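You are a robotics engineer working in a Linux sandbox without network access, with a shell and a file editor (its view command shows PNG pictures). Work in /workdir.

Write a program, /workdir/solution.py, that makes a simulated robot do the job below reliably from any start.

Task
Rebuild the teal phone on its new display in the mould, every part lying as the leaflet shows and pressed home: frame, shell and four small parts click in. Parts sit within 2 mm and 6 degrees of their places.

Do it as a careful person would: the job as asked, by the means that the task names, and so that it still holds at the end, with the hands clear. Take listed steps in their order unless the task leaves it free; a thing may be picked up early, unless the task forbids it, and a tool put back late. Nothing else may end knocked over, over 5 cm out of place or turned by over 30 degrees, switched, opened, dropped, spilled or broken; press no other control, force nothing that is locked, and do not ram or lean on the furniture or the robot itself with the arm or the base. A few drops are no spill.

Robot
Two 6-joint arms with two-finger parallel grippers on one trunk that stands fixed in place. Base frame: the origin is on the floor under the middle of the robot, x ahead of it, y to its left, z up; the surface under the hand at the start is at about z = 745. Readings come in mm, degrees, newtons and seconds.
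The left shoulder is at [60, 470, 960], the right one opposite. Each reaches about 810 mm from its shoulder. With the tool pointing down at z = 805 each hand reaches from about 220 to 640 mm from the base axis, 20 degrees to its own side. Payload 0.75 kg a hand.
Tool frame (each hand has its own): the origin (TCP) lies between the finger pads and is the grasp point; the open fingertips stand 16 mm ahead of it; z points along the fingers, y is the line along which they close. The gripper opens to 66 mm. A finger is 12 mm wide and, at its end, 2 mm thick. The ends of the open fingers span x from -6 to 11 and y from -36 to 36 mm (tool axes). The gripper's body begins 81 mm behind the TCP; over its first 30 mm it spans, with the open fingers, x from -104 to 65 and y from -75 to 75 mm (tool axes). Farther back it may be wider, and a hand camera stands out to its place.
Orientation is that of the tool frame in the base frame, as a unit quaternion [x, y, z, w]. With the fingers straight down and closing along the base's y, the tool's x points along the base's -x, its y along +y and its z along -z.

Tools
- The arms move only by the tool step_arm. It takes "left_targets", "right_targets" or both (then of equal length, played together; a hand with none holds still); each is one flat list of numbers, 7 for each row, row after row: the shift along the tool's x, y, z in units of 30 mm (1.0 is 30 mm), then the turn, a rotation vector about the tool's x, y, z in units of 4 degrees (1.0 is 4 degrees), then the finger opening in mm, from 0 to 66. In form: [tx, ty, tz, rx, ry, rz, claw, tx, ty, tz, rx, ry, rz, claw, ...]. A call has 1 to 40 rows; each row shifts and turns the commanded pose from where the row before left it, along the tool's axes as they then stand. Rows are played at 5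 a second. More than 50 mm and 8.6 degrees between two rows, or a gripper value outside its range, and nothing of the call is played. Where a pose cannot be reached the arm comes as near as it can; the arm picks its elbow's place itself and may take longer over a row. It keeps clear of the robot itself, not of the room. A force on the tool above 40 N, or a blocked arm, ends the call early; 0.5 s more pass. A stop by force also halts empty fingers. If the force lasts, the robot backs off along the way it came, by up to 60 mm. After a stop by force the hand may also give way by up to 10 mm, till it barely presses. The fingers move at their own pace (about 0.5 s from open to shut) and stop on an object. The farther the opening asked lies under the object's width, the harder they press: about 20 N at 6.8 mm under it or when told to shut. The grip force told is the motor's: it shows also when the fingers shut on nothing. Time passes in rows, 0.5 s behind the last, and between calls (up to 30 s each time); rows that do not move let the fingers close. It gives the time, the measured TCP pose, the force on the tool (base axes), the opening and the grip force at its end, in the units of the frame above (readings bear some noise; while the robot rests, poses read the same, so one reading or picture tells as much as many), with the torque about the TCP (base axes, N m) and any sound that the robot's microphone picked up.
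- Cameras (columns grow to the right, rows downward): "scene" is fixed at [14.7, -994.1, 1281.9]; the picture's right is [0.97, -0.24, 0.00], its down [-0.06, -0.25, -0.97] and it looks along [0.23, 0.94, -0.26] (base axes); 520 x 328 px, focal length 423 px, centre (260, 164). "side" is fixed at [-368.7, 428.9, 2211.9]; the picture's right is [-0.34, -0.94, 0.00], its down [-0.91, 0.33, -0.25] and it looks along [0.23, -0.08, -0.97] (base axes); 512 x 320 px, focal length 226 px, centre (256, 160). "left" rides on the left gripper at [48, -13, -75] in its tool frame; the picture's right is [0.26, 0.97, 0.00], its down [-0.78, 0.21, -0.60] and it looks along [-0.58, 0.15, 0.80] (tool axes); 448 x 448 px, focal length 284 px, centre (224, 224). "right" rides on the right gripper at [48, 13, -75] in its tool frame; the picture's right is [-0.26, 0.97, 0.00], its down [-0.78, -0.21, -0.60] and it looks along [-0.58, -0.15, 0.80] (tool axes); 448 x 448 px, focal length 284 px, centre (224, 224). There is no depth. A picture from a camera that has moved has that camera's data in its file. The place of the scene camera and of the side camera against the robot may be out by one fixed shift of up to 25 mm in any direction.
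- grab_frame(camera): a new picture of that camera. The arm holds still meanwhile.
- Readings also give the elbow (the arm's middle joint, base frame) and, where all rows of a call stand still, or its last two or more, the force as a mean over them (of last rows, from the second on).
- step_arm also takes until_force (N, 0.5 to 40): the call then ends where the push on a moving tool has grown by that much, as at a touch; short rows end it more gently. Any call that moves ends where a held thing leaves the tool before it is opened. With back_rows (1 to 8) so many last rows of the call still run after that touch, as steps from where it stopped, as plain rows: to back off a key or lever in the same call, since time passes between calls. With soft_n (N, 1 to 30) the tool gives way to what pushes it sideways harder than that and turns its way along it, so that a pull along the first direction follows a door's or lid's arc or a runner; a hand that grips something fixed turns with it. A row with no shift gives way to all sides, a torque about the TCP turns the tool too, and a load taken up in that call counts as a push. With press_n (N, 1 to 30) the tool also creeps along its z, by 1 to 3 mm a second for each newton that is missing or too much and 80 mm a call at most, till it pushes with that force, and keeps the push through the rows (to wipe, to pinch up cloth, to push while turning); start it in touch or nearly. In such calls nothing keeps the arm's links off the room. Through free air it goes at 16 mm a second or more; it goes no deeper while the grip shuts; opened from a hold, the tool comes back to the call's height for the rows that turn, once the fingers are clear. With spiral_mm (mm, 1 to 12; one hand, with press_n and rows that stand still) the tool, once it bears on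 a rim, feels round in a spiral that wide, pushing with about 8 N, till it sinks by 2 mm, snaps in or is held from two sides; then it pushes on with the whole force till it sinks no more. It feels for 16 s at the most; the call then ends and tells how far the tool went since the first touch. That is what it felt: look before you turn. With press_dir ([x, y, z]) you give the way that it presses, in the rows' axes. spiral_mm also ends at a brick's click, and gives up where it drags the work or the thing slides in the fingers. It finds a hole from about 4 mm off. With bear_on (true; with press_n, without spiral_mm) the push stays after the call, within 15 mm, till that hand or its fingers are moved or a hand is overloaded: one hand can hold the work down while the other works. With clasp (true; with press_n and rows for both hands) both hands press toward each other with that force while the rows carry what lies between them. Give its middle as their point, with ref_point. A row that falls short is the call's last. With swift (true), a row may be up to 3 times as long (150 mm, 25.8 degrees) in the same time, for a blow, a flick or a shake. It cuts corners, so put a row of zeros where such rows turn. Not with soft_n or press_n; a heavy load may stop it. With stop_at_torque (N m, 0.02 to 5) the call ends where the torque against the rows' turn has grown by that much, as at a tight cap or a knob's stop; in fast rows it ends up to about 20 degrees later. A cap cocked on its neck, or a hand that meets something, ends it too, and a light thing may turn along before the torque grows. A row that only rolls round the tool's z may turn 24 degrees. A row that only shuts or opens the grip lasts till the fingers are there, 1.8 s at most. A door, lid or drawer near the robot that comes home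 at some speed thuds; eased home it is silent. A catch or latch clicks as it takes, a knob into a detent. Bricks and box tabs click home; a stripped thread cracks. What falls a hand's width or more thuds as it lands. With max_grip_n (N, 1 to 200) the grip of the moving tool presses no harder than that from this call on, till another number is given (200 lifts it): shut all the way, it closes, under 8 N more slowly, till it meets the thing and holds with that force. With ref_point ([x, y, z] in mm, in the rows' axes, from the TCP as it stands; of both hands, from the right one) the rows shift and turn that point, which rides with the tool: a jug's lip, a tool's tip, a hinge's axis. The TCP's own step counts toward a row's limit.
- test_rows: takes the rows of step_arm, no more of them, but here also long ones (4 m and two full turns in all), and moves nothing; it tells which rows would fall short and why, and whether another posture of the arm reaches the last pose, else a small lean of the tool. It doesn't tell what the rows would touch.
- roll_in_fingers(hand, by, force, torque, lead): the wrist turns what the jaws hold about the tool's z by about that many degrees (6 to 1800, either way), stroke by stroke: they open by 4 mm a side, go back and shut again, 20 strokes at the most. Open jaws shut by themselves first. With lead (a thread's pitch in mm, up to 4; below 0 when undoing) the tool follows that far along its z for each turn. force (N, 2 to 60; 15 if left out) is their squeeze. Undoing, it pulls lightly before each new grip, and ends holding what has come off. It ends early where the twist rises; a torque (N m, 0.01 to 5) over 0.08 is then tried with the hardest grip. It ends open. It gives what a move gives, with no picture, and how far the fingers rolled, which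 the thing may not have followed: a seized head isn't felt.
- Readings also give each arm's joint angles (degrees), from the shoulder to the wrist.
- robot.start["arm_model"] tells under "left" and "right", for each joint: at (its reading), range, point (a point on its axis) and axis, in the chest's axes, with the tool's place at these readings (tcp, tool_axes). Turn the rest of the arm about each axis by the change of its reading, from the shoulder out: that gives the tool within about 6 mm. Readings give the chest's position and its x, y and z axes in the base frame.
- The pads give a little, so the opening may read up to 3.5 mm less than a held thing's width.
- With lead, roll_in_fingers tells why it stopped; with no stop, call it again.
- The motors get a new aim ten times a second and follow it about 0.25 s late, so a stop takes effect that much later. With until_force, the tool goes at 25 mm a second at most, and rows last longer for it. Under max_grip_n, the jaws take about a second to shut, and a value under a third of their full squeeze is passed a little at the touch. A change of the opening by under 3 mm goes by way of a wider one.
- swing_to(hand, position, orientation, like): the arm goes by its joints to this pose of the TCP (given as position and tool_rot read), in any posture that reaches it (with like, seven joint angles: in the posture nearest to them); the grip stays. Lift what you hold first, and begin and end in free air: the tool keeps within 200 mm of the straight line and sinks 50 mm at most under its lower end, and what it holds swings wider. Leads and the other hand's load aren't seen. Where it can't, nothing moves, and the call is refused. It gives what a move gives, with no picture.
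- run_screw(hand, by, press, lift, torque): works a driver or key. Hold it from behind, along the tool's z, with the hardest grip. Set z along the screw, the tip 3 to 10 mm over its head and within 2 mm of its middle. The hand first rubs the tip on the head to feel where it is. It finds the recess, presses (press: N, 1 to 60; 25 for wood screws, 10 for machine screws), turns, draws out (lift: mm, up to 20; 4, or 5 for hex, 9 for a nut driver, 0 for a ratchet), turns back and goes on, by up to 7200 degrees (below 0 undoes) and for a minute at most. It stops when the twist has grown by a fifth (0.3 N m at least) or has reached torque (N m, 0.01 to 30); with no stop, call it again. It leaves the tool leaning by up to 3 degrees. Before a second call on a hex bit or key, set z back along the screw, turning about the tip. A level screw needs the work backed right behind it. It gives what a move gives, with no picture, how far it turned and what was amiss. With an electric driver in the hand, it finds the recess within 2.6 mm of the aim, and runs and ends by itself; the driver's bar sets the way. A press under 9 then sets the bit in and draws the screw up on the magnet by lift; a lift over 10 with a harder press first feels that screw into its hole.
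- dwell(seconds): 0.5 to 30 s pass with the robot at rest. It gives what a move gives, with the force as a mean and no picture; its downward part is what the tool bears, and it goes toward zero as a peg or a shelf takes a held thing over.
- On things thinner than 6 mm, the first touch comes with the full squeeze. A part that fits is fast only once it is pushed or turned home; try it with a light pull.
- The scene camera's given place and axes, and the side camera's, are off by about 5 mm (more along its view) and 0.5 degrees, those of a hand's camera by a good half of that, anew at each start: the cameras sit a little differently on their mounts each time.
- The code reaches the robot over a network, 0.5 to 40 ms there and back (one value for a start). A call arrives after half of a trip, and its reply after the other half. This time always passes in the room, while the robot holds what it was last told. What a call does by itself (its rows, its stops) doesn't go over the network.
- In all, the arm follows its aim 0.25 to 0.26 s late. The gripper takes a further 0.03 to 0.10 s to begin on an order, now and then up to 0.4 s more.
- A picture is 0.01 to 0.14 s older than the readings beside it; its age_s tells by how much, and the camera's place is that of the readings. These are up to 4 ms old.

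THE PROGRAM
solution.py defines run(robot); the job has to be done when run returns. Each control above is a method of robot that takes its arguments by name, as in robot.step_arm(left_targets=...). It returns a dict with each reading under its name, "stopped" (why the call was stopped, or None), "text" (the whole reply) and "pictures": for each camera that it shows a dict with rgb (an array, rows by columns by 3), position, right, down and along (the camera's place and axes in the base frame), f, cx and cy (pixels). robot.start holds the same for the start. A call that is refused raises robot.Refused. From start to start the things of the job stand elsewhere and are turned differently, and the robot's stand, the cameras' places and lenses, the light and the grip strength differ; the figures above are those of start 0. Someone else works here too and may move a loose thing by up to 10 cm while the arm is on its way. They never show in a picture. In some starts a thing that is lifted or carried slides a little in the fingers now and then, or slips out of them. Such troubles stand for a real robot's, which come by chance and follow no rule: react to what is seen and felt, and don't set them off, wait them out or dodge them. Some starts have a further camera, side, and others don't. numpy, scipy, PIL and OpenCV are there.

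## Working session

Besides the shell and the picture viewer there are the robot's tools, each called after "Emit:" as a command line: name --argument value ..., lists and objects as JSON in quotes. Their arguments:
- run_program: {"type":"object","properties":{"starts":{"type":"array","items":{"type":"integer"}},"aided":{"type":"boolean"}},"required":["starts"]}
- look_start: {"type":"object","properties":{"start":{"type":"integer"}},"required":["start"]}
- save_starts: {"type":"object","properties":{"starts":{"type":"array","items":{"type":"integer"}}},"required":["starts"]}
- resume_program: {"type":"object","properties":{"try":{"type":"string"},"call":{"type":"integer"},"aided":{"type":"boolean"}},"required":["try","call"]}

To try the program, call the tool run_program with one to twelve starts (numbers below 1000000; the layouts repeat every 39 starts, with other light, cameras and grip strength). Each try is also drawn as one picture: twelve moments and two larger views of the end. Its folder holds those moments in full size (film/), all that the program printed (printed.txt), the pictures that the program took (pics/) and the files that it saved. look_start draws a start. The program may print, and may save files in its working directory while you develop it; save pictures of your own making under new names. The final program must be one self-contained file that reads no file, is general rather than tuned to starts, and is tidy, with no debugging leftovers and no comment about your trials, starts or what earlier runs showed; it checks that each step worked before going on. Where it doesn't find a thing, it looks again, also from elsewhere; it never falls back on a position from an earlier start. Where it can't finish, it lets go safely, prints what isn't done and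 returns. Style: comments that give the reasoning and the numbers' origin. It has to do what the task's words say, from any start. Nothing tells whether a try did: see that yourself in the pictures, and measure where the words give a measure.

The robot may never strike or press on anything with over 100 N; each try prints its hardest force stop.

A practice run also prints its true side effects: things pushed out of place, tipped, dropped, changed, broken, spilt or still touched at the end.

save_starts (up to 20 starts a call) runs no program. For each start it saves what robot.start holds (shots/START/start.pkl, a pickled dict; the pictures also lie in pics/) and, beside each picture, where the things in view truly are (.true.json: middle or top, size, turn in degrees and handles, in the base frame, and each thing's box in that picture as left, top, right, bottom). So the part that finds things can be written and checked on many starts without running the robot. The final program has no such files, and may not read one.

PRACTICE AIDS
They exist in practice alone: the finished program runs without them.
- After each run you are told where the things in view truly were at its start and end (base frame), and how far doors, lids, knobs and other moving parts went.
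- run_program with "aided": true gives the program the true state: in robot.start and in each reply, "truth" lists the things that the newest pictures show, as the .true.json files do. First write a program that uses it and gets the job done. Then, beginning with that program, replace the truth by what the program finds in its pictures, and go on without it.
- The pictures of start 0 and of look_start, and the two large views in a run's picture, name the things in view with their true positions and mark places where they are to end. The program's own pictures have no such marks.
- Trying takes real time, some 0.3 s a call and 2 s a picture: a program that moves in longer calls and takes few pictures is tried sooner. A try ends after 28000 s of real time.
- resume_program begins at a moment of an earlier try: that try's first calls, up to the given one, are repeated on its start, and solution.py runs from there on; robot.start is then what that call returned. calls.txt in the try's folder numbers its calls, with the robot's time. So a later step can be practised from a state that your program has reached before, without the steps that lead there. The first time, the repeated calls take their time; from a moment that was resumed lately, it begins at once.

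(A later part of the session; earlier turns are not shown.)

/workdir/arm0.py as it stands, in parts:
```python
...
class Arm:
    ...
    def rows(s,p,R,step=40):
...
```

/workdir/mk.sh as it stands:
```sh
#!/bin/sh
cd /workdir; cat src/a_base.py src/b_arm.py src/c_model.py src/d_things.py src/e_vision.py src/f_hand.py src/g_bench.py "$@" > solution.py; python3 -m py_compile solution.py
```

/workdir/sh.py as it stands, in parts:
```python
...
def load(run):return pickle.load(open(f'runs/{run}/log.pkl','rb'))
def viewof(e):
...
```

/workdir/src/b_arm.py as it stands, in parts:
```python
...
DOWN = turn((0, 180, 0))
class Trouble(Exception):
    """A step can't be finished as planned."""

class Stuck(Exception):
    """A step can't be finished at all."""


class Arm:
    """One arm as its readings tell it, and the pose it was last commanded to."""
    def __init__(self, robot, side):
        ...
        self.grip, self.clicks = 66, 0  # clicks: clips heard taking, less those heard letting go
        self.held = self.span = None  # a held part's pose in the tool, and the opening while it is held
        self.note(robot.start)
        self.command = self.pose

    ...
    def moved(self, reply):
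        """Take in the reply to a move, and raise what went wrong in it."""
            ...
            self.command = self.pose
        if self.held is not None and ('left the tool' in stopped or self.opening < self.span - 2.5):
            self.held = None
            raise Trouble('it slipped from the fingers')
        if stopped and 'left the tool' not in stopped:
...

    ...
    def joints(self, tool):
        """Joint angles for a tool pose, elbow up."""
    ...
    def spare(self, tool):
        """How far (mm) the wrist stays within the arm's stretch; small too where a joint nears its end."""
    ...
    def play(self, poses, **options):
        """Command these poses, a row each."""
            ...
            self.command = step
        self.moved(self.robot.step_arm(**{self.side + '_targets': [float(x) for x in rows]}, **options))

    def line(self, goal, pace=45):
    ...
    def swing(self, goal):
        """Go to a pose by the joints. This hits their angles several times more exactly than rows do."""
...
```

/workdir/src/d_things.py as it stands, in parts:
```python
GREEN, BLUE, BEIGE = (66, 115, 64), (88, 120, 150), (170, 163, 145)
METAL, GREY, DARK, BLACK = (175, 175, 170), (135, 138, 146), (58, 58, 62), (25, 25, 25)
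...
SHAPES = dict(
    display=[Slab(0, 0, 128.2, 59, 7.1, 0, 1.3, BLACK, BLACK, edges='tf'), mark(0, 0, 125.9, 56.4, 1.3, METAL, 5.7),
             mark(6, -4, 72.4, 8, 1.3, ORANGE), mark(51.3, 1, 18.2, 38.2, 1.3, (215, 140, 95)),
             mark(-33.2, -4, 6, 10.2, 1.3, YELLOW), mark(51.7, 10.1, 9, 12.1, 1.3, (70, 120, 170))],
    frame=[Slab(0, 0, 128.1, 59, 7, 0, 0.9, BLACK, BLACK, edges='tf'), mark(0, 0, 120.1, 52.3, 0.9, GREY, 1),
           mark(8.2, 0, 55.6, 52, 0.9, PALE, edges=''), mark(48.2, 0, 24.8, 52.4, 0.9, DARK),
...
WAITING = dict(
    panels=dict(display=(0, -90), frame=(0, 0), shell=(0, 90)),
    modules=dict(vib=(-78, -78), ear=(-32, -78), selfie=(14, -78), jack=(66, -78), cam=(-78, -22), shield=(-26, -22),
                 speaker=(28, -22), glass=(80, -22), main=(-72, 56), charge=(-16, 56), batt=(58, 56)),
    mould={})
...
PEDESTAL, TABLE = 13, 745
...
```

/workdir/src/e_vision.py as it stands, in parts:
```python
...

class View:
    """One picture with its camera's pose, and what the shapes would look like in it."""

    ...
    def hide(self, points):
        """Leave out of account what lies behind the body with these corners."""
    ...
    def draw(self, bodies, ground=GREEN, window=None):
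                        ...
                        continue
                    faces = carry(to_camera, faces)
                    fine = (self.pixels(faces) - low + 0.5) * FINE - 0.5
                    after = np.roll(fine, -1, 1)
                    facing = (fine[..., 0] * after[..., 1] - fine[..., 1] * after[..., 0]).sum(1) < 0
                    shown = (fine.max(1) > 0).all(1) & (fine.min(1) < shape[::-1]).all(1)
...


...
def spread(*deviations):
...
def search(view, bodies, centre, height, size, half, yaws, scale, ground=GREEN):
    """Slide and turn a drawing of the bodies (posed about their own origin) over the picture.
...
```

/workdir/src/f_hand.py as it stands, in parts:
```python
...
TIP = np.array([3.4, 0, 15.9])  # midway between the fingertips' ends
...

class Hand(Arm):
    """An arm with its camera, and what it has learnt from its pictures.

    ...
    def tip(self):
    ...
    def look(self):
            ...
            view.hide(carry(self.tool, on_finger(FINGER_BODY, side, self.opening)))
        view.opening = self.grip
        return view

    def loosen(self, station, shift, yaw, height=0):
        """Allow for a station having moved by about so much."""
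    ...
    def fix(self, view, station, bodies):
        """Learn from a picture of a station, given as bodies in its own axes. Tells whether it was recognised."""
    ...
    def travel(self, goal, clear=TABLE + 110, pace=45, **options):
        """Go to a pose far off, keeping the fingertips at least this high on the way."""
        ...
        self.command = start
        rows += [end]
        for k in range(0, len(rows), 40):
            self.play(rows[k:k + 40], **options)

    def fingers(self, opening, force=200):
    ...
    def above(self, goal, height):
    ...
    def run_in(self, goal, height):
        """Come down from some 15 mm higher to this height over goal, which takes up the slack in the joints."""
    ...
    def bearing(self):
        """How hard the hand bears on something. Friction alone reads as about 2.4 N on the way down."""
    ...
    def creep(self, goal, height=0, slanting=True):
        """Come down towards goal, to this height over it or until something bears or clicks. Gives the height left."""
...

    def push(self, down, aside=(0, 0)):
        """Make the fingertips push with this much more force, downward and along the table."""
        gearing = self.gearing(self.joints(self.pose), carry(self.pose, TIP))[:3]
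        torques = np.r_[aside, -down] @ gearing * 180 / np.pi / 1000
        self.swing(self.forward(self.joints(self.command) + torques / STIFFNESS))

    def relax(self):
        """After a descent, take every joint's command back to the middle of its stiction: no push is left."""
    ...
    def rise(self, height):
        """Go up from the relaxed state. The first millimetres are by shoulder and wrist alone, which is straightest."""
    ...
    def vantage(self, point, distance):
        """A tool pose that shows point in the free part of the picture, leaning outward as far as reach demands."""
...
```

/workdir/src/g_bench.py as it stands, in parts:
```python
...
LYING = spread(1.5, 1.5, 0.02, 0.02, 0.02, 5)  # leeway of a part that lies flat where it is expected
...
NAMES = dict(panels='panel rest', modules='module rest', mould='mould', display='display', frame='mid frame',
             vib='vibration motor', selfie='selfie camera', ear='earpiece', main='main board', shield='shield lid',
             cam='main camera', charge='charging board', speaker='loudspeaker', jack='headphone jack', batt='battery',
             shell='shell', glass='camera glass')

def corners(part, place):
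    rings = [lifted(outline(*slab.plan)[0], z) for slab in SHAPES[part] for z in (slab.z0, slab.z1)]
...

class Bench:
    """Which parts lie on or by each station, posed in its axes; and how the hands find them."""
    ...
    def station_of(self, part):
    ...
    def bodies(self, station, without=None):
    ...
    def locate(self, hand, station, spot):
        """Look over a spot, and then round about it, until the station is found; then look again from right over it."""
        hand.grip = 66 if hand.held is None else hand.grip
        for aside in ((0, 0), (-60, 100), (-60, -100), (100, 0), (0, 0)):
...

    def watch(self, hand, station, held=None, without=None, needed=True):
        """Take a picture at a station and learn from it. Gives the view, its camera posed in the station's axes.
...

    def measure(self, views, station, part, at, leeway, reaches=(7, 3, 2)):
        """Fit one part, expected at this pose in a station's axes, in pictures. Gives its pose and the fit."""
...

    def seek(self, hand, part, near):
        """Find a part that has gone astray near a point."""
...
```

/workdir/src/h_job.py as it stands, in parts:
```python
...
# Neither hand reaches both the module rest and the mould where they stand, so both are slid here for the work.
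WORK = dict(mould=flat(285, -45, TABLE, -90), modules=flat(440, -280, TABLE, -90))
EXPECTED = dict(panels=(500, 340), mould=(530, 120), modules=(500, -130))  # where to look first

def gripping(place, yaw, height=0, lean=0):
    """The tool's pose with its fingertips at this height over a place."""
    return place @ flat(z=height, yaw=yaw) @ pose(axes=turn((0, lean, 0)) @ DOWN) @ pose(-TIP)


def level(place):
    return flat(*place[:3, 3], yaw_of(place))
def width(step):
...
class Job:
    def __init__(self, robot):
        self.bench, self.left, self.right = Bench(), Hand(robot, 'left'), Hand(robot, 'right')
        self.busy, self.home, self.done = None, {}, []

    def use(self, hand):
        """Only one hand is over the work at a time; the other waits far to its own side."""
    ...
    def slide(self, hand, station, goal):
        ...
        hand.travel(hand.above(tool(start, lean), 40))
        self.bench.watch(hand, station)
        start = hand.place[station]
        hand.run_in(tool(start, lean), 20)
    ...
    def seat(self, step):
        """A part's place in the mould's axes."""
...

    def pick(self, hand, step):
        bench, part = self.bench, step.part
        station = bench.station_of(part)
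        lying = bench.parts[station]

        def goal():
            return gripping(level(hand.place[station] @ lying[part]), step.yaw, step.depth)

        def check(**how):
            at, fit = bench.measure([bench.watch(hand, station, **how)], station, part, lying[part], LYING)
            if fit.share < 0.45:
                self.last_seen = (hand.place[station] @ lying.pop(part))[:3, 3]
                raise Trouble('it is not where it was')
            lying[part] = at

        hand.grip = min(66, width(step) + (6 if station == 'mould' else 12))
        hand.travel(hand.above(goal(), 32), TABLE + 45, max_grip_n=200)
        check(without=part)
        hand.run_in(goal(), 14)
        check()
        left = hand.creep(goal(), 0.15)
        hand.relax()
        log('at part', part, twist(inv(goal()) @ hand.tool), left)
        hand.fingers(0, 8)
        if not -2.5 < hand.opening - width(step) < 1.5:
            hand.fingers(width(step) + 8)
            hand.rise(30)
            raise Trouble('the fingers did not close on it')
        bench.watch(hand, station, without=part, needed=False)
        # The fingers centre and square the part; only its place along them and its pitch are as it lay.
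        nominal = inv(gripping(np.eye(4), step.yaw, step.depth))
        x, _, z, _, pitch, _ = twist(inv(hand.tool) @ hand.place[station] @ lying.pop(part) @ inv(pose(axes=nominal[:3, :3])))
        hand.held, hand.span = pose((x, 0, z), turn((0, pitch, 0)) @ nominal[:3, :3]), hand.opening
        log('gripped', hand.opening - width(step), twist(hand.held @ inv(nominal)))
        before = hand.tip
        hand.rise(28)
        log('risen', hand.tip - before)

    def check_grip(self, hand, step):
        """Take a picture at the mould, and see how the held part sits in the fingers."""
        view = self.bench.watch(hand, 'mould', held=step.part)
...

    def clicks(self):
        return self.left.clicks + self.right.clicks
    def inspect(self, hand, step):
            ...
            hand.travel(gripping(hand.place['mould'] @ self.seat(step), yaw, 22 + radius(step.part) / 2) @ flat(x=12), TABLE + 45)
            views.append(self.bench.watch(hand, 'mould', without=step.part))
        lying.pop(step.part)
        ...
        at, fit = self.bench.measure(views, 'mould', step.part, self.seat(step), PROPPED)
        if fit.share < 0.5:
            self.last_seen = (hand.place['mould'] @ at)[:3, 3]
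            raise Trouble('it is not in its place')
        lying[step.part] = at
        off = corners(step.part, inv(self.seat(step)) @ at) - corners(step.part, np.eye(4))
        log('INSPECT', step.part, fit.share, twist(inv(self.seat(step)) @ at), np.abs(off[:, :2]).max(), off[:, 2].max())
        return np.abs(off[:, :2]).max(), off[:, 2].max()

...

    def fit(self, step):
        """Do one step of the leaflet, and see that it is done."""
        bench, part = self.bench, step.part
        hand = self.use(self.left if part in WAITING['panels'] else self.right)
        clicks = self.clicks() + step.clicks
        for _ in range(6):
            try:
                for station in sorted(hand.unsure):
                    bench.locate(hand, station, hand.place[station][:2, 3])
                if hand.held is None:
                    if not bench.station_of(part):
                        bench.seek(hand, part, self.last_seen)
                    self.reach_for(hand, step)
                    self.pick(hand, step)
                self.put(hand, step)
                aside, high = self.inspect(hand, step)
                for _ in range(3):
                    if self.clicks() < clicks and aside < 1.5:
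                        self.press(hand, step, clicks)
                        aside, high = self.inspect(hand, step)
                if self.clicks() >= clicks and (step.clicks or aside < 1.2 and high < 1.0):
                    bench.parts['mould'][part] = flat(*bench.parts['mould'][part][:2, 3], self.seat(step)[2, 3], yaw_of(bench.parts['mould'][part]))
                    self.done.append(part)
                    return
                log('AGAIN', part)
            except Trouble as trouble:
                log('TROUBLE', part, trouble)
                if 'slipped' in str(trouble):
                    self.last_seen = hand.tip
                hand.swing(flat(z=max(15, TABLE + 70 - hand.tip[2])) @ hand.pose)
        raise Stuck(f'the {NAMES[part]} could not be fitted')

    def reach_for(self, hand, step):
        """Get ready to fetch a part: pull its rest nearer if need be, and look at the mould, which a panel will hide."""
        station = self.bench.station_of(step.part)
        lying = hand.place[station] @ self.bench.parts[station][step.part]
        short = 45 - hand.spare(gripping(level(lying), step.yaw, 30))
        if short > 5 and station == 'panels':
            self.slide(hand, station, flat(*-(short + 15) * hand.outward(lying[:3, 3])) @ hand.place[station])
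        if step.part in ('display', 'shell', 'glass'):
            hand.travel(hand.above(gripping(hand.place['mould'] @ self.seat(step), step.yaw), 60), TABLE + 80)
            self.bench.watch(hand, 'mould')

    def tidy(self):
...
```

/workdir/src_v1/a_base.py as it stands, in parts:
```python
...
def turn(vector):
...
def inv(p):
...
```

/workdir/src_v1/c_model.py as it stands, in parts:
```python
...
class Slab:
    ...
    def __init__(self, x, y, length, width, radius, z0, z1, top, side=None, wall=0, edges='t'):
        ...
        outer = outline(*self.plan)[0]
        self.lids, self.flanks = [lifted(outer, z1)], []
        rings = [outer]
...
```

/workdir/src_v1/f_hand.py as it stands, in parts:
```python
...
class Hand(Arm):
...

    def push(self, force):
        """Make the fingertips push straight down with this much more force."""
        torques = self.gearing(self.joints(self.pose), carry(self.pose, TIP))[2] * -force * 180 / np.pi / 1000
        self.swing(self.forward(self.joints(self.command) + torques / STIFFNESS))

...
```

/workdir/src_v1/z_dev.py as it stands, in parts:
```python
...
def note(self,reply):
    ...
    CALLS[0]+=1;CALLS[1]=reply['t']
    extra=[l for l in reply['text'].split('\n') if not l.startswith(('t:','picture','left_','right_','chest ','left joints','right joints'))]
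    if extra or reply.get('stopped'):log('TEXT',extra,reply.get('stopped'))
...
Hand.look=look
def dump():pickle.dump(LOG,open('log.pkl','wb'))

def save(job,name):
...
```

View /workdir/v/a.png

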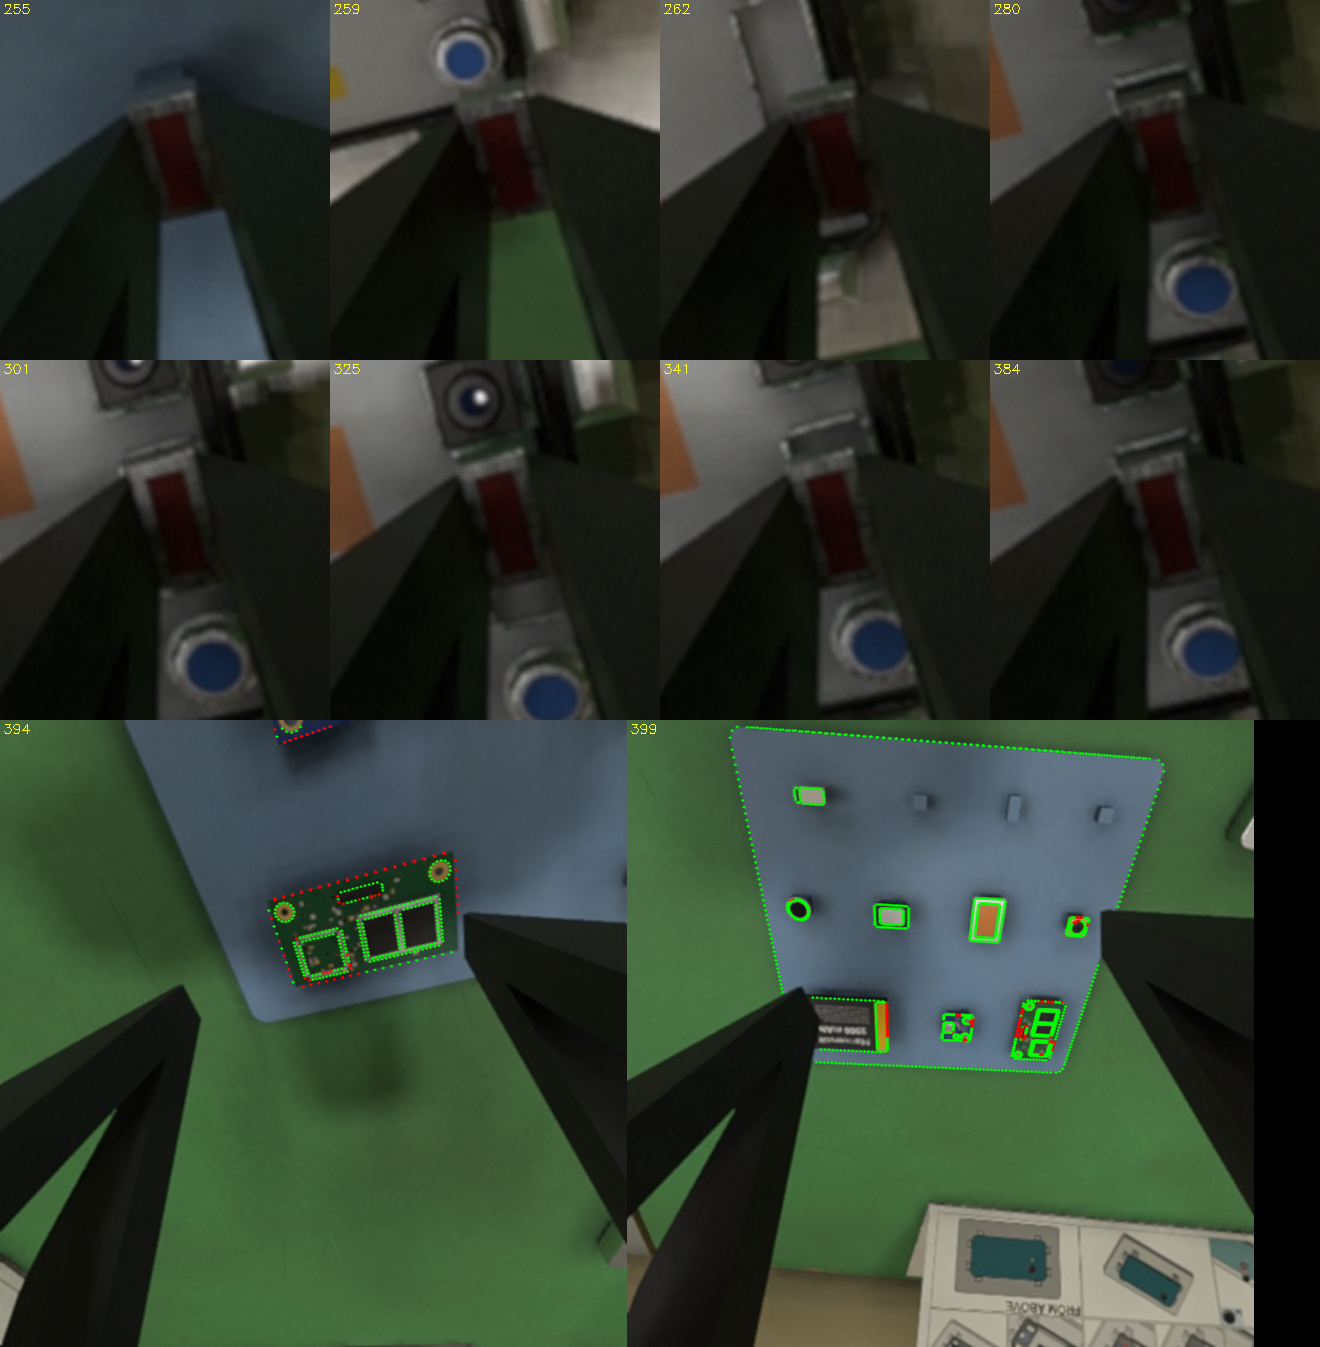

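```bash
cd /workdir
cat dev.py; python3 -c "
import json;d=json.load(open('shots/2/pics/'+sorted(__import__('os').listdir('shots/2/pics'))[2]));print(str(d)[:600])"; ls shots/2/pics
```

```text
import pickle,json,sys,time,glob,os
for f in ['a_base','b_arm','c_model','d_things','e_vision','f_hand','g_bench']: exec(open(f'/workdir/src/{f}.py').read())
PL={'vib':(-78,-78),'ear':(-32,-78),'selfie':(14,-78),'jack':(66,-78),'glass':(80,-22),'speaker':(28,-22),'shield':(-26,-22),'cam':(-78,-22),'main':(-72,56),'charge':(-16,56),'batt':(58,56)}
PP={'display':(0,-90),'frame':(0,0),'shell':(0,90)}
def group(n):
    if n=='mould': return [(SHAPES[n],np.eye(4))]
    return [(SHAPES[n],np.eye(4))]+[(SHAPES[k],flat(*xy,13)) for k,xy in (PL if n=='modules' else PP).items()]
def rough_hide(v,h):
    P=np.array([[[0,135],[140,128],[140,168],[10,448],[0,448]],[[312,172],[292,204],[335,448],[448,448],[448,240]]])
    if h=='right':P[...,0]=447-P[...,0]
    cv2.fillPoly(v.hidden,[P[0]],1);cv2.fillPoly(v.hidden,[P[1]],1);v.hidden=cv2.dilate(v.hidden,np.ones((9,9)))
def rgb(im): return np.clip(im**2-12,0,255).astype(np.uint8)[...,::-1].copy()
def overlay(v,bodies,wanted=None,sc=2,ground=GREEN):
    im=cv2.resize(rgb(v.image),None,fx=sc,fy=sc,interpolation=cv2.INTER_CUBIC)
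    e=Edges(v,bodies,range(len(bodies)) if wanted is None else wanted,2)
    if len(e.points):
        f,w=e.match(np.zeros(len(e.points)),.7)
        for p,k in zip(e.pixels,w):
            cv2.circle(im,tuple(np.rint(((p+.5)*sc-.5)*16).astype(int)),12,(0,255,0) if k>.15 else (0,0,255),-1,cv2.LINE_AA,4)
    return im
def mont(ims,cols,out='/workdir/v/a.png'):
    h=max(i.shape[0] for i in ims);w=max(i.shape[1] for i in ims)
    M=np.zeros(((len(ims)+cols-1)//cols*h,cols*w,3),np.uint8)
    for k,i in enumerate(ims):
        r,c=divmod(k,cols);M[r*h:r*h+i.shape[0],c*w:c*w+i.shape[1]]=i
    cv2.imwrite(out,M)
def label(im,t): cv2.putText(im,t,(3,13),0,.45,(0,255,255),1);return im
np.set_printoptions(suppress=True,precision=2,linewidth=160)
{'time_s': 0.0, 'things': [{'name': 'small display', 'centre': [404.0, 367.0, 759.0], 'size': [128.0, 59.0, 2.0], 'yaw': -100.0, 'tilt': 0, 'foot_top_z': [758.0, 760.0], 'box': [273, 83, 378, 155]}, {'name': 'earpiece', 'centre': [425.0, -142.0, 760.0], 'size': [7.0, 14.0, 4.0], 'yaw': -83.0, 'tilt': 0, 'foot_top_z': [758.0, 762.0]}, {'name': 'selfie camera', 'centre': [431.0, -187.0, 760.0], 'size': [8.0, 8.0, 5.0], 'yaw': -83.0, 'tilt': 0, 'foot_top_z': [758.0, 763.0]}, {'name': 'vibration motor', 'centre': [420.0, -96.0, 760.0], 'size': [9.0, 9.0, 4.0], 'yaw': -83.0, 'tilt': 0, 'foot_top_z'
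000_left.json
000_left.png
000_left.true.json
000_right.json
000_right.png
000_right.true.json
000_scene.json
000_scene.png
000_scene.true.json
000_side.json
000_side.png
000_side.true.json
```

```bash
cd /workdir; python3 - <<'E'
import re
def sub(f,a,b):
    s=open(f).read();assert s.count(a)==1,(f,a,s.count(a));open(f,'w').write(s.replace(a,b))
# near-plane clipping
sub('src/e_vision.py','''                    faces = carry(to_camera, faces)
                    fine =''','''                    faces = carry(to_camera, faces)
                    if len(faces) == 1:
                        faces = in_front(faces[0])[None]
                    fine =''')
sub('src/e_vision.py','''class View:
''','''def in_front(polygon, near=20):
    """A polygon in a camera's frame, cut off where it reaches behind the camera."""
    kept = []
    for a, b in zip(polygon, np.roll(polygon, -1, 0)):
        if a[2] >= near:
            kept.append(a)
        if (a[2] >= near) != (b[2] >= near):
            kept.append(a + (b - a) * (near - a[2]) / (b[2] - a[2]))
    return np.array(kept) if kept else polygon


class View:
''')
sub('src/b_arm.py','''        self.moved(self.robot.step_arm(**{self.side + '_targets': [float(x) for x in rows]}, **options))
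''','''        for k in range(0, len(rows), 7 * 40):
            self.moved(self.robot.step_arm(**{self.side + '_targets': [float(x) for x in rows[k:k + 7 * 40]]}, **options))
''')
sub('src/f_hand.py','''        rows += [end]
        for k in range(0, len(rows), 40):
            self.play(rows[k:k + 40], **options)
''','''        self.play(rows + [end], **options)
''')
sub('src/f_hand.py','''    def push(self, down, aside=(0, 0)):
        """Make the fingertips push with this much more force, downward and along the table."""
        gearing = self.gearing(self.joints(self.pose), carry(self.pose, TIP))[:3]
        torques = np.r_[aside, -down] @ gearing * 180 / np.pi / 1000
''','''    def push(self, force):
        """Make the fingertips push straight down with this much more force."""
        torques = -force * self.gearing(self.joints(self.pose), carry(self.pose, TIP))[2] * 180 / np.pi / 1000
''')
sub('src/z_dev.py','''def dump():pickle.dump(LOG,open('log.pkl','wb'))
''','''_listen=Arm.listen
def listen(self,reply):
    _listen(self,reply)
    if reply.get('truth') and reply.get('pictures'):
        T=reply['truth'];T=T['things'] if isinstance(T,dict) else T
        LOG.append(dict(k='truth',n=CALLS[0]+1,things=T))
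        for t in T:TRUTH[t['name']]=t
Arm.listen=listen
TRUTH={}
TN=dict(display='small display',frame='mid frame',vib='vibration motor',selfie='selfie camera',ear='earpiece',main='main board',shield='shield lid',cam='main camera',charge='charging board',speaker='loudspeaker',jack='headphone jack',batt='slim battery',shell='teal phone shell',glass='camera glass')
def truth(part):
    t=TRUTH.get(TN[part]);return 'T' if t is None else f"T {t['centre']} yaw {t['yaw']} tilt {t.get('tilt')} {t.get('foot_top_z')}"
''')
sub('src/z_dev.py',"if not l.startswith(('t:','picture',","if not l.startswith(('t:','truth','picture',")
E
grep -n "truth" start0/*.txt 2>/dev/null | head -3; ls runs | grep -v "^02" | head -40; grep -l truth runs/*/printed.txt x*.py arm0.py 2>/dev/null
```

```text
002_start1
004_start12
005_start12
006_start12
006_start2
007_start31
008_start31
009_start29
009_start37
010_start12
011_start12
011_start31
012_start12
012_start31
013_start0
013_start12
013_start2
013_start29
013_start31
013_start37
014_start12
014_start2
014_start31
015_start2
015_start26
016_start2
016_start26
017_start2
017_start29
018_start2
019_start2
runs/004_start12/printed.txt
arm0.py
```

```bash
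cd /workdir; grep -n truth arm0.py; grep truth runs/004_start12/printed.txt | cut -c1-400 | head -3; grep -o '"name": "[^"]*"' shots/2/pics/000_scene.true.json | sort | uniq | tr '\n' ' '
```

```text
30:        LOG.append(dict(tag=tag,h=s.h,pic=c,p=s.p,R=s.R,q=s.q,op=s.o[s.h+'_opening'],truth=o.get('truth')))
dict_keys(['stopped', 'text', 't', 'left_position', 'left_tool_rot', 'left_contact_force', 'left_torque', 'left_opening', 'left_finger_force', 'left_joint angles', 'left_elbow', 'right_position', 'right_tool_rot', 'right_contact_force', 'right_torque', 'right_opening', 'right_finger_force', 'right_joint angles', 'right_elbow', "left joints allow a turn about the tool's z of", 'chest position', 'ch
dict_keys(['stopped', 'text', 'taken', 'truth', 'pictures'])
"name": "charging board" "name": "display mould" "name": "earpiece" "name": "headphone jack" "name": "loudspeaker" "name": "main board" "name": "main camera" "name": "mid frame" "name": "module rest" "name": "panel rest" "name": "selfie camera" "name": "shield lid" "name": "slim battery" "name": "small display" "name": "teal phone shell" "name": "vibration motor" 
```

```bash
cd /workdir; python3 - <<'E'
def sub(f,a,b):
    s=open(f).read();assert s.count(a)==1,(f,a,s.count(a));open(f,'w').write(s.replace(a,b))
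def cut(f,a,b,new):
    s=open(f).read();i=s.index(a);j=s.index(b,i) if b else len(s);open(f,'w').write(s[:i]+new+s[j:])
sub('src/b_arm.py',"""        self.held = self.span = None  # a held part's pose in the tool, and the opening while it is held
""","""        self.part = self.held = self.span = None  # the part in the fingers, its pose in the tool, and the opening then
""")
sub('src/b_arm.py',"""        if self.held is not None and ('left the tool' in stopped or self.opening < self.span - 2.5):
            self.held = None
            raise Trouble('it slipped from the fingers')""","""        if self.part and ('left the tool' in stopped or self.opening < self.span - 2.5):
            self.part = None
            raise Astray(self.pose @ self.held)""")
sub('src/b_arm.py','''class Stuck(''','''class Astray(Trouble):
    """The part in work has slipped or isn't where it was; the argument is its last known pose."""


class Stuck(''')
sub('src/f_hand.py','''        view.opening = self.grip
''','''        view.opening, view.fingers = self.grip, view.hidden.copy()
        if self.part:
            view.hide(corners(self.part, self.tool @ self.held))
''')
sub('src/f_hand.py','''class Hand(Arm):''','''def gripping(place, yaw, height=0, lean=0):
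    """The tool's pose with its fingertips at this height over a place."""
    return place @ flat(z=height, yaw=yaw) @ pose(axes=turn((0, lean, 0)) @ DOWN) @ pose(-TIP)


class Hand(Arm):''')
cut('src/h_job.py','def gripping(','def level(','')
cut('src/g_bench.py','def corners(','class Bench','')
open('src/d_things.py','a').write('''
# Turns after which a part looks the same again.
REPEATS = dict(vib=1, glass=1, selfie=90, cam=90, ear=180, shield=180, speaker=180)


def corners(part, place):
    return carry(place, np.concatenate([slab.corners for slab in SHAPES[part]]))


def radius(thing):
    return SHAPES[thing][0].radius

''')
sub('src/c_model.py','''        self.lids, self.flanks =''','''        self.corners, self.radius = np.r_[lifted(outer, z0), lifted(outer, z1)], np.hypot(length, width) / 2
        self.lids, self.flanks =''')
sub('src/g_bench.py',"hand.grip = 66 if hand.held is None else hand.grip","hand.grip = hand.grip if hand.part else 66")
cut('src/g_bench.py','    def watch(','    def measure(','''    def watch(self, hand, station, without=None):
        """Take a picture at a station and learn from it, leaving out a part that may have moved.

        Gives the view, its camera posed in the station's axes, and whether the station was recognised."""
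        view = hand.look()
        if without:
            view.hide(corners(without, hand.place[station] @ self.parts[station][without]))
        hand.loosen(station, 0.2, 0.1)
        known = hand.fix(view, station, self.bodies(station))
        view.hidden, view.camera = view.fingers, inv(hand.place[station]) @ view.camera
        return view, known

    def confirm(self, hand, station, without=None):
        """Watch a station that has to be there."""
        view, known = self.watch(hand, station, without)
        if not known:
            hand.unsure.add(station)
            raise Trouble(f'the {NAMES[station]} is not where it was')
        return view

''')
cut('src/g_bench.py','    def seek(',None,'''    def floor(self, station, point):
        """The height of the uppermost face under a point at a station."""
        return max([0] + [at[2, 3] + slab.z1 for slabs, at in self.bodies(station) for slab in slabs if not slab.wall
                          and np.all(np.abs(carry(inv(at), point)[:2] - slab.plan[:2]) < np.divide(slab.plan[2:4], 2))])

    def seek(self, hand, part, last):
        """Find a part that has gone astray near its last known pose, and list it with the nearest station."""
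        hand.grip, refuted = 66, []
        for aside in ((0, 0), (0, 70), (0, -70), (-60, 0), (60, 0), (0, 150), (0, -150), (0, 0)):
            spot = np.r_[last[:2, 3] + aside, TABLE + 8]
            hand.travel(hand.vantage(spot, 160 + 2 * radius(part)), max_grip_n=200)
            view = hand.look()
            view.entry['tag'] = 'stray'
            for station, place in hand.place.items():  # known things of like size would pass for it
                for slabs, at in self.bodies(station):
                    for slab in slabs:
                        if slab.edges and 0.6 < slab.radius / radius(part) < 1.6 and (radius(part) < 50 or station != 'mould'):
                            view.hide(carry(place @ at, slab.corners))
            for guess in refuted:
                view.hide(corners(part, guess))
            for score, guess in sightings(view, part, spot, 120):
                log('guess', part, score, guess[:3, 3], yaw_of(guess))
                if score > 0.45 and all(norm((guess - other)[:2, 3]) > 6 for other in refuted):
                    if self.examine(hand, part, guess, yaw_of(last)):
                        return
                    refuted.append(guess)
        raise Stuck(f'the {NAMES[part]} was not found')

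    def examine(self, hand, part, guess, last_yaw):
        """Look at a guess closely from two sides. If the part is there, note how it lies."""
        station = min(hand.place, key=lambda name: norm((hand.place[name] - guess)[:2, 3]))
        outward, face = hand.outward(guess[:3, 3]), flat(z=SHAPES[part][0].z1)
        views, across, moments = [], 0, 0
        for side in (-80, 80):
            over = gripping(flat(*guess[:2, 3], TABLE), np.degrees(np.arctan2(outward[1], outward[0])) + side, 50 + radius(part) / 2)
            if hand.spare(over) < 5:
                return False
            hand.travel(over @ flat(x=12), TABLE + 45)
            view = self.watch(hand, station)[0]
            score, at = sightings(view, part, (inv(hand.place[station]) @ guess)[:3, 3], 22)[0]
            log('close', part, score, at[:3, 3], yaw_of(at))
            if score < 0.45:
                return False
            # The part's middle is where the two lines of sight come nearest to each other.
            ray = (at @ face - view.camera)[:3, 3]
            square = np.eye(3) - np.outer(ray, ray) / (ray @ ray)
            views, across, moments = views + [view], across + square, moments + square @ view.camera[:3, 3]
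        at = flat(*np.linalg.solve(across, moments), yaw_of(at)) @ inv(face)
        at, fit = self.measure(views, station, part, at, spread(2, 2, 2, 8, 8, 6), (9, 5, 3, 2))
        if fit.share < 0.45:
            return False
        expected = last_yaw - yaw_of(hand.place[station])
        at = at @ flat(yaw=expected + wrap(yaw_of(at) - expected, REPEATS.get(part, 360)) - yaw_of(at))
        lying = flat(*at[:2, 3], self.floor(station, at[:3, 3]), yaw_of(at))
        log('STRAY', part, station, at[:3, 3], turn_of(flat(yaw=-yaw_of(at)) @ at), yaw_of(at), 'floor', lying[2, 3], truth(part))
        self.parts[station][part] = lying if np.abs(corners(part, at) - corners(part, lying)).max() < 1.5 else at
        return True


def sightings(view, part, centre, half):
    """The best match of a part within half of a point, against each of the usual backdrops; the best one first."""
    scale = np.clip(radius(part) / 25, 0.6, 2)
    found = [search(view, [(SHAPES[part], np.eye(4))], centre, SHAPES[part][0].z1, radius(part) + 5 * scale, half,
                    np.arange(0, REPEATS.get(part, 360), 7.5), scale, ground)[::-1] for ground in (GREEN, BLUE, GREY)]
    return sorted(found, key=lambda one: -one[0])
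''')
sub('src/h_job.py',"""        self.bench.watch(hand, station)
        start =""","""        self.bench.confirm(hand, station)
        start =""")
cut('src/h_job.py','    def pick(','    def clicks(','''    def pick(self, hand, step):
        bench, part = self.bench, step.part
        station = bench.station_of(part)
        lying = bench.parts[station]

        def goal():
            place = hand.place[station] @ lying[part]  # only a large part's tilt can be seen well enough to follow it
            return gripping(place if radius(part) > 14 else level(place), yaw, step.depth)

        def check(without=None):
            view, known = bench.watch(hand, station, without)
            at, fit = bench.measure([view], station, part, lying[part], LYING)
            if not known and fit.share < 0.6:
                hand.unsure.add(station)
                raise Trouble(f'the {NAMES[station]} is not where it was')
            if fit.share < 0.35:
                raise Astray(hand.place[station] @ lying.pop(part))
            lying[part] = at

        yaw = step.yaw
        if hand.spare(goal()) < 25:
            yaw = max((yaw, yaw - 180), key=lambda a: hand.spare(gripping(hand.place[station] @ lying[part], a)))
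        hand.grip = min(66, width(step) + (12 if abs(lying[part][2, 3] - PEDESTAL) < 0.5 else 7))
        hand.travel(hand.above(goal(), 32), TABLE + 45, max_grip_n=200)
        check(part)
        hand.run_in(goal(), 14)
        check()
        left = hand.creep(goal(), 0.15)
        if hand.bearing() < 2.5 or left > 2.5:  # else the fingertips are on what the part lies on, and best stay there
            hand.relax()
        log('at part', part, twist(inv(goal()) @ hand.tool), left, hand.bearing())
        hand.fingers(0, 8)
        if hand.bearing() > 0:
            hand.relax()
        if not -2.5 < hand.opening - width(step) < 1.5:
            hand.fingers(width(step) + 8)
            hand.rise(30)
            raise Astray(hand.place[station] @ lying.pop(part))
        bench.watch(hand, station, part)
        # The fingers centre and square the part; only its place along them and its pitch are as it lay.
        upright = pose(axes=gripping(np.eye(4), yaw)[:3, :3].T)
        x, _, z, _, pitch, _ = twist(inv(hand.tool) @ hand.place[station] @ lying.pop(part) @ inv(upright))
        hand.part, hand.held, hand.span = part, pose((x, 0, z), turn((0, pitch, 0))) @ upright, hand.opening
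        self.gripped = hand.held
        log('gripped', hand.opening - width(step), x - TIP[0], z - TIP[2] - step.depth, pitch)
        hand.rise(28)

    def check_grip(self, hand):
        """Take a picture at the mould, and see how the held part sits in the fingers."""
        view = self.bench.confirm(hand, 'mould')
        tool = inv(hand.place['mould']) @ hand.tool
        axes = np.kron(np.eye(2), self.gripped[:3, :3].T)
        (firm, as_gripped), (slid, as_slid) = (
            self.bench.measure([view], 'mould', hand.part, tool @ self.gripped, axes @ leeway @ axes.T)
            for leeway in (spread(0.3, 0.1, 0.2, 0.3, 1, 0.3), spread(3, 0.1, 2, 0.3, 6, 0.3)))
        # A looser fit always gains a few edge points by chance; only a clear gain means that the part has slid.
        if as_slid.share > 0.5 and as_slid.count > 1.3 * as_gripped.count + 4:
            hand.held = self.gripped = inv(tool) @ slid
            log('SLID', hand.part)
        elif as_gripped.share > 0.5:
            hand.held = inv(tool) @ firm

    def put(self, hand, step):
        """Set the held part into its place. A landing is good to about 0.5 mm, so it may take a few."""
        def goal(height=0):
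            return flat(z=height) @ hand.place['mould'] @ self.seat(step) @ inv(hand.held)

        def miss():
            return (inv(hand.place['mould'] @ self.seat(step)) @ hand.tool @ hand.held)[:3, 3]

        clicks = self.clicks()
        hand.travel(hand.above(goal(step.lead), 32), TABLE + 45, 25)
        for tries_left in range(4, -1, -1):
            self.check_grip(hand)
            hand.run_in(goal(step.lead), 14)
            self.check_grip(hand)
            hand.creep(goal(step.lead))
            log('at lead', step.part, miss(), hand.bearing())
            if self.clicks() == clicks:
                hand.creep(goal(), -1, False)
            log('down', miss(), hand.bearing())
            for _ in range(4 if step.clicks else 1):
                if self.clicks() == clicks and hand.bearing() < 7:
                    hand.push(1.5)
                    log('  push', miss(), hand.bearing())
            hand.relax()
            log('relaxed', miss(), hand.bearing())
            self.check_grip(hand)
            aside, high = np.abs(miss()[:2]).max(), miss()[2] - step.stop
            log('seen', miss(), truth(step.part))
            if self.clicks() > clicks or aside < 0.4 or aside < 1 and high < 0.6 or not tries_left:
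                break
            hand.rise(28)
        hand.part = None
        hand.fingers(width(step) + 6.5)
        self.bench.parts['mould'][step.part] = self.seat(step)
        hand.rise(22)

''')
sub('src/h_job.py',"views.append(self.bench.watch(hand, 'mould', without=step.part))","views.append(self.bench.confirm(hand, 'mould', step.part))")
sub('src/h_job.py',"""        if fit.share < 0.5:
            self.last_seen = (hand.place['mould'] @ at)[:3, 3]
            raise Trouble('it is not in its place')""","""        if fit.share < 0.45:
            raise Astray(hand.place['mould'] @ self.seat(step))""")
sub('src/h_job.py',"np.abs(off[:, :2]).max(), off[:, 2].max())\n        return","np.abs(off[:, :2]).max(), off[:, 2].max(), truth(step.part))\n        return")
cut('src/h_job.py','    def fit(','    def reach_for(','''    def fit(self, step):
        """Do one step of the leaflet, and see that it is done."""
        bench, part = self.bench, step.part
        hand = self.use(self.left if part in WAITING['panels'] else self.right)
        clicks, presses, last = self.clicks() + step.clicks, 0, None
        for _ in range(24):
            try:
                for station in sorted(hand.unsure):
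                    bench.locate(hand, station, hand.place[station][:2, 3])
                if hand.part:
                    presses = 0
                    self.put(hand, step)
                elif not bench.station_of(part):
                    bench.seek(hand, part, last)
                elif bench.station_of(part) != 'mould' or norm((bench.parts['mould'][part] - self.seat(step))[:3, 3]) > 5:
                    self.reach_for(hand, step)
                    self.pick(hand, step)
                else:
                    aside, high = self.inspect(hand, step)
                    at = bench.parts['mould'][part]
                    if self.clicks() >= clicks and (step.clicks or aside < 1.2 and high < 1.0):
                        bench.parts['mould'][part] = flat(*at[:2, 3], self.seat(step)[2, 3], yaw_of(at))
                        self.done.append(part)
                        return
                    if self.clicks() < clicks and aside < 1.5 and presses < 2:
                        presses += 1
                        self.press(hand, step, clicks)
                    else:
                        log('AGAIN', part)
                        self.pick(hand, step)
            except Trouble as trouble:
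                log('TROUBLE', part, type(trouble).__name__, trouble.args[0][:3, 3] if isinstance(trouble, Astray) else trouble)
                if isinstance(trouble, Astray):
                    last = trouble.args[0]
                hand.swing(flat(z=max(15, TABLE + 70 - hand.tip[2])) @ hand.pose)
        raise Stuck(f'the {NAMES[part]} could not be fitted')

''')
sub('src/h_job.py',"            self.bench.watch(hand, 'mould')\n","            self.bench.confirm(hand, 'mould')\n")
sub('src/h_job.py',"if step.part in ('display', 'shell', 'glass'):","if step.part in ('display', 'shell', 'glass') and station != 'mould':")
sub('src/h_job.py',"self.busy, self.home, self.done = None, {}, []","self.busy, self.home, self.done = None, {}, []\n        self.gripped = None  # the held part's pose in the tool when it was gripped, or last seen to have slid")
sub('src/h_job.py',"mould=flat(285, -45, TABLE, -90)","mould=flat(285, -38, TABLE, -90)")
E
./mk.sh src/h_job.py src/z_dev.py x8.py; cat > t.py <<'E'
from sh import *
def log(*a):print(*a)
exec(open('src/g_bench.py').read())
for r,n,part,spot in (('027_start12',95,'display',(343,114)),('027_start29',134,'frame',(373,217)),('027_start31',96,'display',(338,75)),('027_start2',312,'selfie',(263,6))):
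    e=min([e for e in load(r) if e['k']=='pic'],key=lambda e:abs(e['n']-n));v=viewof(e);t=time.time()
    print(r,[(round(float(s),2),np.round(g[:3,3]),round(yaw_of(g))) for s,g in sightings(v,part,np.r_[spot,753],120)],time.time()-t)
e=min([e for e in load('027_start0') if e['k']=='pic'],key=lambda e:abs(e['n']-29));v=viewof(e);print(e['n'],e['station'])
for part,at in WAITING['modules'].items():
    t=time.time();print(part,at,[(round(float(s),2),np.round(g[:2,3]),round(yaw_of(g))) for s,g in sightings(v,part,np.r_[0,0,13],120)],round(time.time()-t,1))
E
python3 t.py
```

```text
027_start12 [(0.88, array([359., 196., 753.]), -75), (0.74, array([359., 196., 753.]), -75), (0.7, array([359., 196., 753.]), -75)] 3.418203830718994
027_start29 [(0.82, array([391., 293., 753.]), -98), (0.76, array([391., 293., 753.]), -98), (0.71, array([391., 293., 753.]), -98)] 3.199195384979248
027_start31 [(0.69, array([344.,  87., 753.]), -98), (0.61, array([344.,  87., 753.]), -98), (0.59, array([344.,  87., 753.]), -98)] 3.0959243774414062
027_start2 [(0.59, array([249., -78., 753.]), 0), (0.58, array([249., -78., 753.]), 0), (0.5, array([249., -78., 753.]), 0)] 3.1292037963867188
25 modules
vib (-78, -78) [(0.38, array([92., 79.]), 0), (0.37, array([29., 48.]), 0), (0.34, array([ 77., -23.]), 0)] 0.4
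ear (-32, -78) [(0.55, array([ 24., -28.]), 90), (0.48, array([-25., -14.]), 90), (0.41, array([-25., -14.]), 90)] 5.6
selfie (14, -78) [(0.59, array([-25., -17.]), 0), (0.56, array([-13., -20.]), 0), (0.5, array([-13., -20.]), 0)] 3.2
jack (66, -78) [(0.89, array([ 66., -78.]), 0), (0.84, array([ 66., -78.]), 0), (0.83, array([ 66., -78.]), 0)] 11.1
cam (-78, -22) [(0.51, array([-25., -18.]), 0), (0.5, array([-25., -19.]), 0), (0.37, array([ 79., -22.]), 15)] 3.0
shield (-26, -22) [(0.71, array([-26., -22.]), 0), (0.67, array([-26., -22.]), 0), (0.58, array([-26., -21.]), 0)] 10.2
speaker (28, -22) [(0.56, array([ 64., -79.]), 7), (0.53, array([ 64., -79.]), 7), (0.47, array([-20., -32.]), 0)] 6.4
glass (80, -22) [(0.48, array([ 22., -27.]), 0), (0.46, array([ 22., -27.]), 0), (0.44, array([ 22., -27.]), 0)] 0.4
main (-72, 56) [(0.53, array([ 26., -29.]), 112), (0.48, array([73., 54.]), -8), (0.32, array([ 26., -19.]), -120)] 7.1
charge (-16, 56) [(0.47, array([ 27., -26.]), 135), (0.45, array([34., 37.]), 98), (0.41, array([ 62., -85.]), 90)] 19.6
batt (58, 56) [(0.6, array([57., 44.]), -8), (0.58, array([57., 45.]), -8), (0.57, array([59., 44.]), 0)] 3.5
```

```bash
cd /workdir; cat > t.py <<'E'
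from sh import *
def log(*a):print(*a)
exec(open('src/g_bench.py').read())
for r in ('027_start0','027_start29'):
  e=[e for e in load(r) if e['k']=='pic' and e.get('station')=='modules' and 200<e['cam'][2,3]<270][0];v=viewof(e);print(e['n'],e['cam'][:3,3])
  for part,at in WAITING['modules'].items():
    t=time.time();print(part,[(round(float(s),2),int(norm(g[:2,3]-at)),round(yaw_of(g))) for s,g in sightings(v,part,np.r_[0,0,13],110)],round(time.time()-t,1))
E
python3 t.py
```

```text
23 [  -4.14 -105.83  229.6 ]
vib [(0.65, 0, 0), (0.56, 0, 0), (0.53, 56, 0)] 0.4
ear [(0.73, 0, 0), (0.56, 0, 0), (0.49, 125, 30)] 5.5
selfie [(0.85, 87, 15), (0.85, 87, 0), (0.76, 87, 15)] 2.7
jack [(0.85, 3, 180), (0.85, 3, 180), (0.8, 2, 180)] 11.0
cam [(0.73, 158, 22), (0.69, 0, 0), (0.64, 158, 22)] 2.8
shield [(0.86, 0, 0), (0.79, 0, 0), (0.67, 0, 0)] 7.5
speaker [(0.79, 0, 0), (0.74, 0, 0), (0.7, 0, 0)] 6.1
glass [(0.78, 0, 0), (0.78, 0, 0), (0.75, 0, 0)] 0.4
main [(0.64, 0, 0), (0.54, 0, 0), (0.47, 0, 0)] 3.5
charge [(0.54, 151, 7), (0.49, 7, 68), (0.45, 0, 0)] 14.7
batt [(0.51, 125, -83), (0.51, 125, -83), (0.42, 1, 0)] 3.3
23 [  17.74 -106.82  225.34]
vib [(0.5, 0, 0), (0.48, 0, 0), (0.43, 156, 0)] 0.4
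ear [(0.77, 0, 0), (0.68, 0, 0), (0.58, 0, 0)] 5.3
selfie [(0.75, 0, 0), (0.72, 0, 0), (0.65, 0, 0)] 2.6
jack [(0.84, 0, 0), (0.81, 3, 180), (0.81, 2, 180)] 9.9
cam [(0.63, 107, 15), (0.52, 107, 7), (0.35, 108, 60)] 2.6
shield [(0.83, 0, 0), (0.77, 0, 0), (0.65, 0, 0)] 7.5
speaker [(0.81, 0, 0), (0.77, 0, 0), (0.72, 0, 0)] 5.9
glass [(0.76, 0, 0), (0.75, 0, 0), (0.74, 0, 0)] 0.3
main [(0.7, 0, 0), (0.65, 0, 0), (0.39, 0, 0)] 3.4
charge [(0.53, 0, 0), (0.49, 0, 0), (0.41, 0, 0)] 14.2
batt [(0.57, 123, -90), (0.55, 123, -98), (0.53, 1, 0)] 3.1
```

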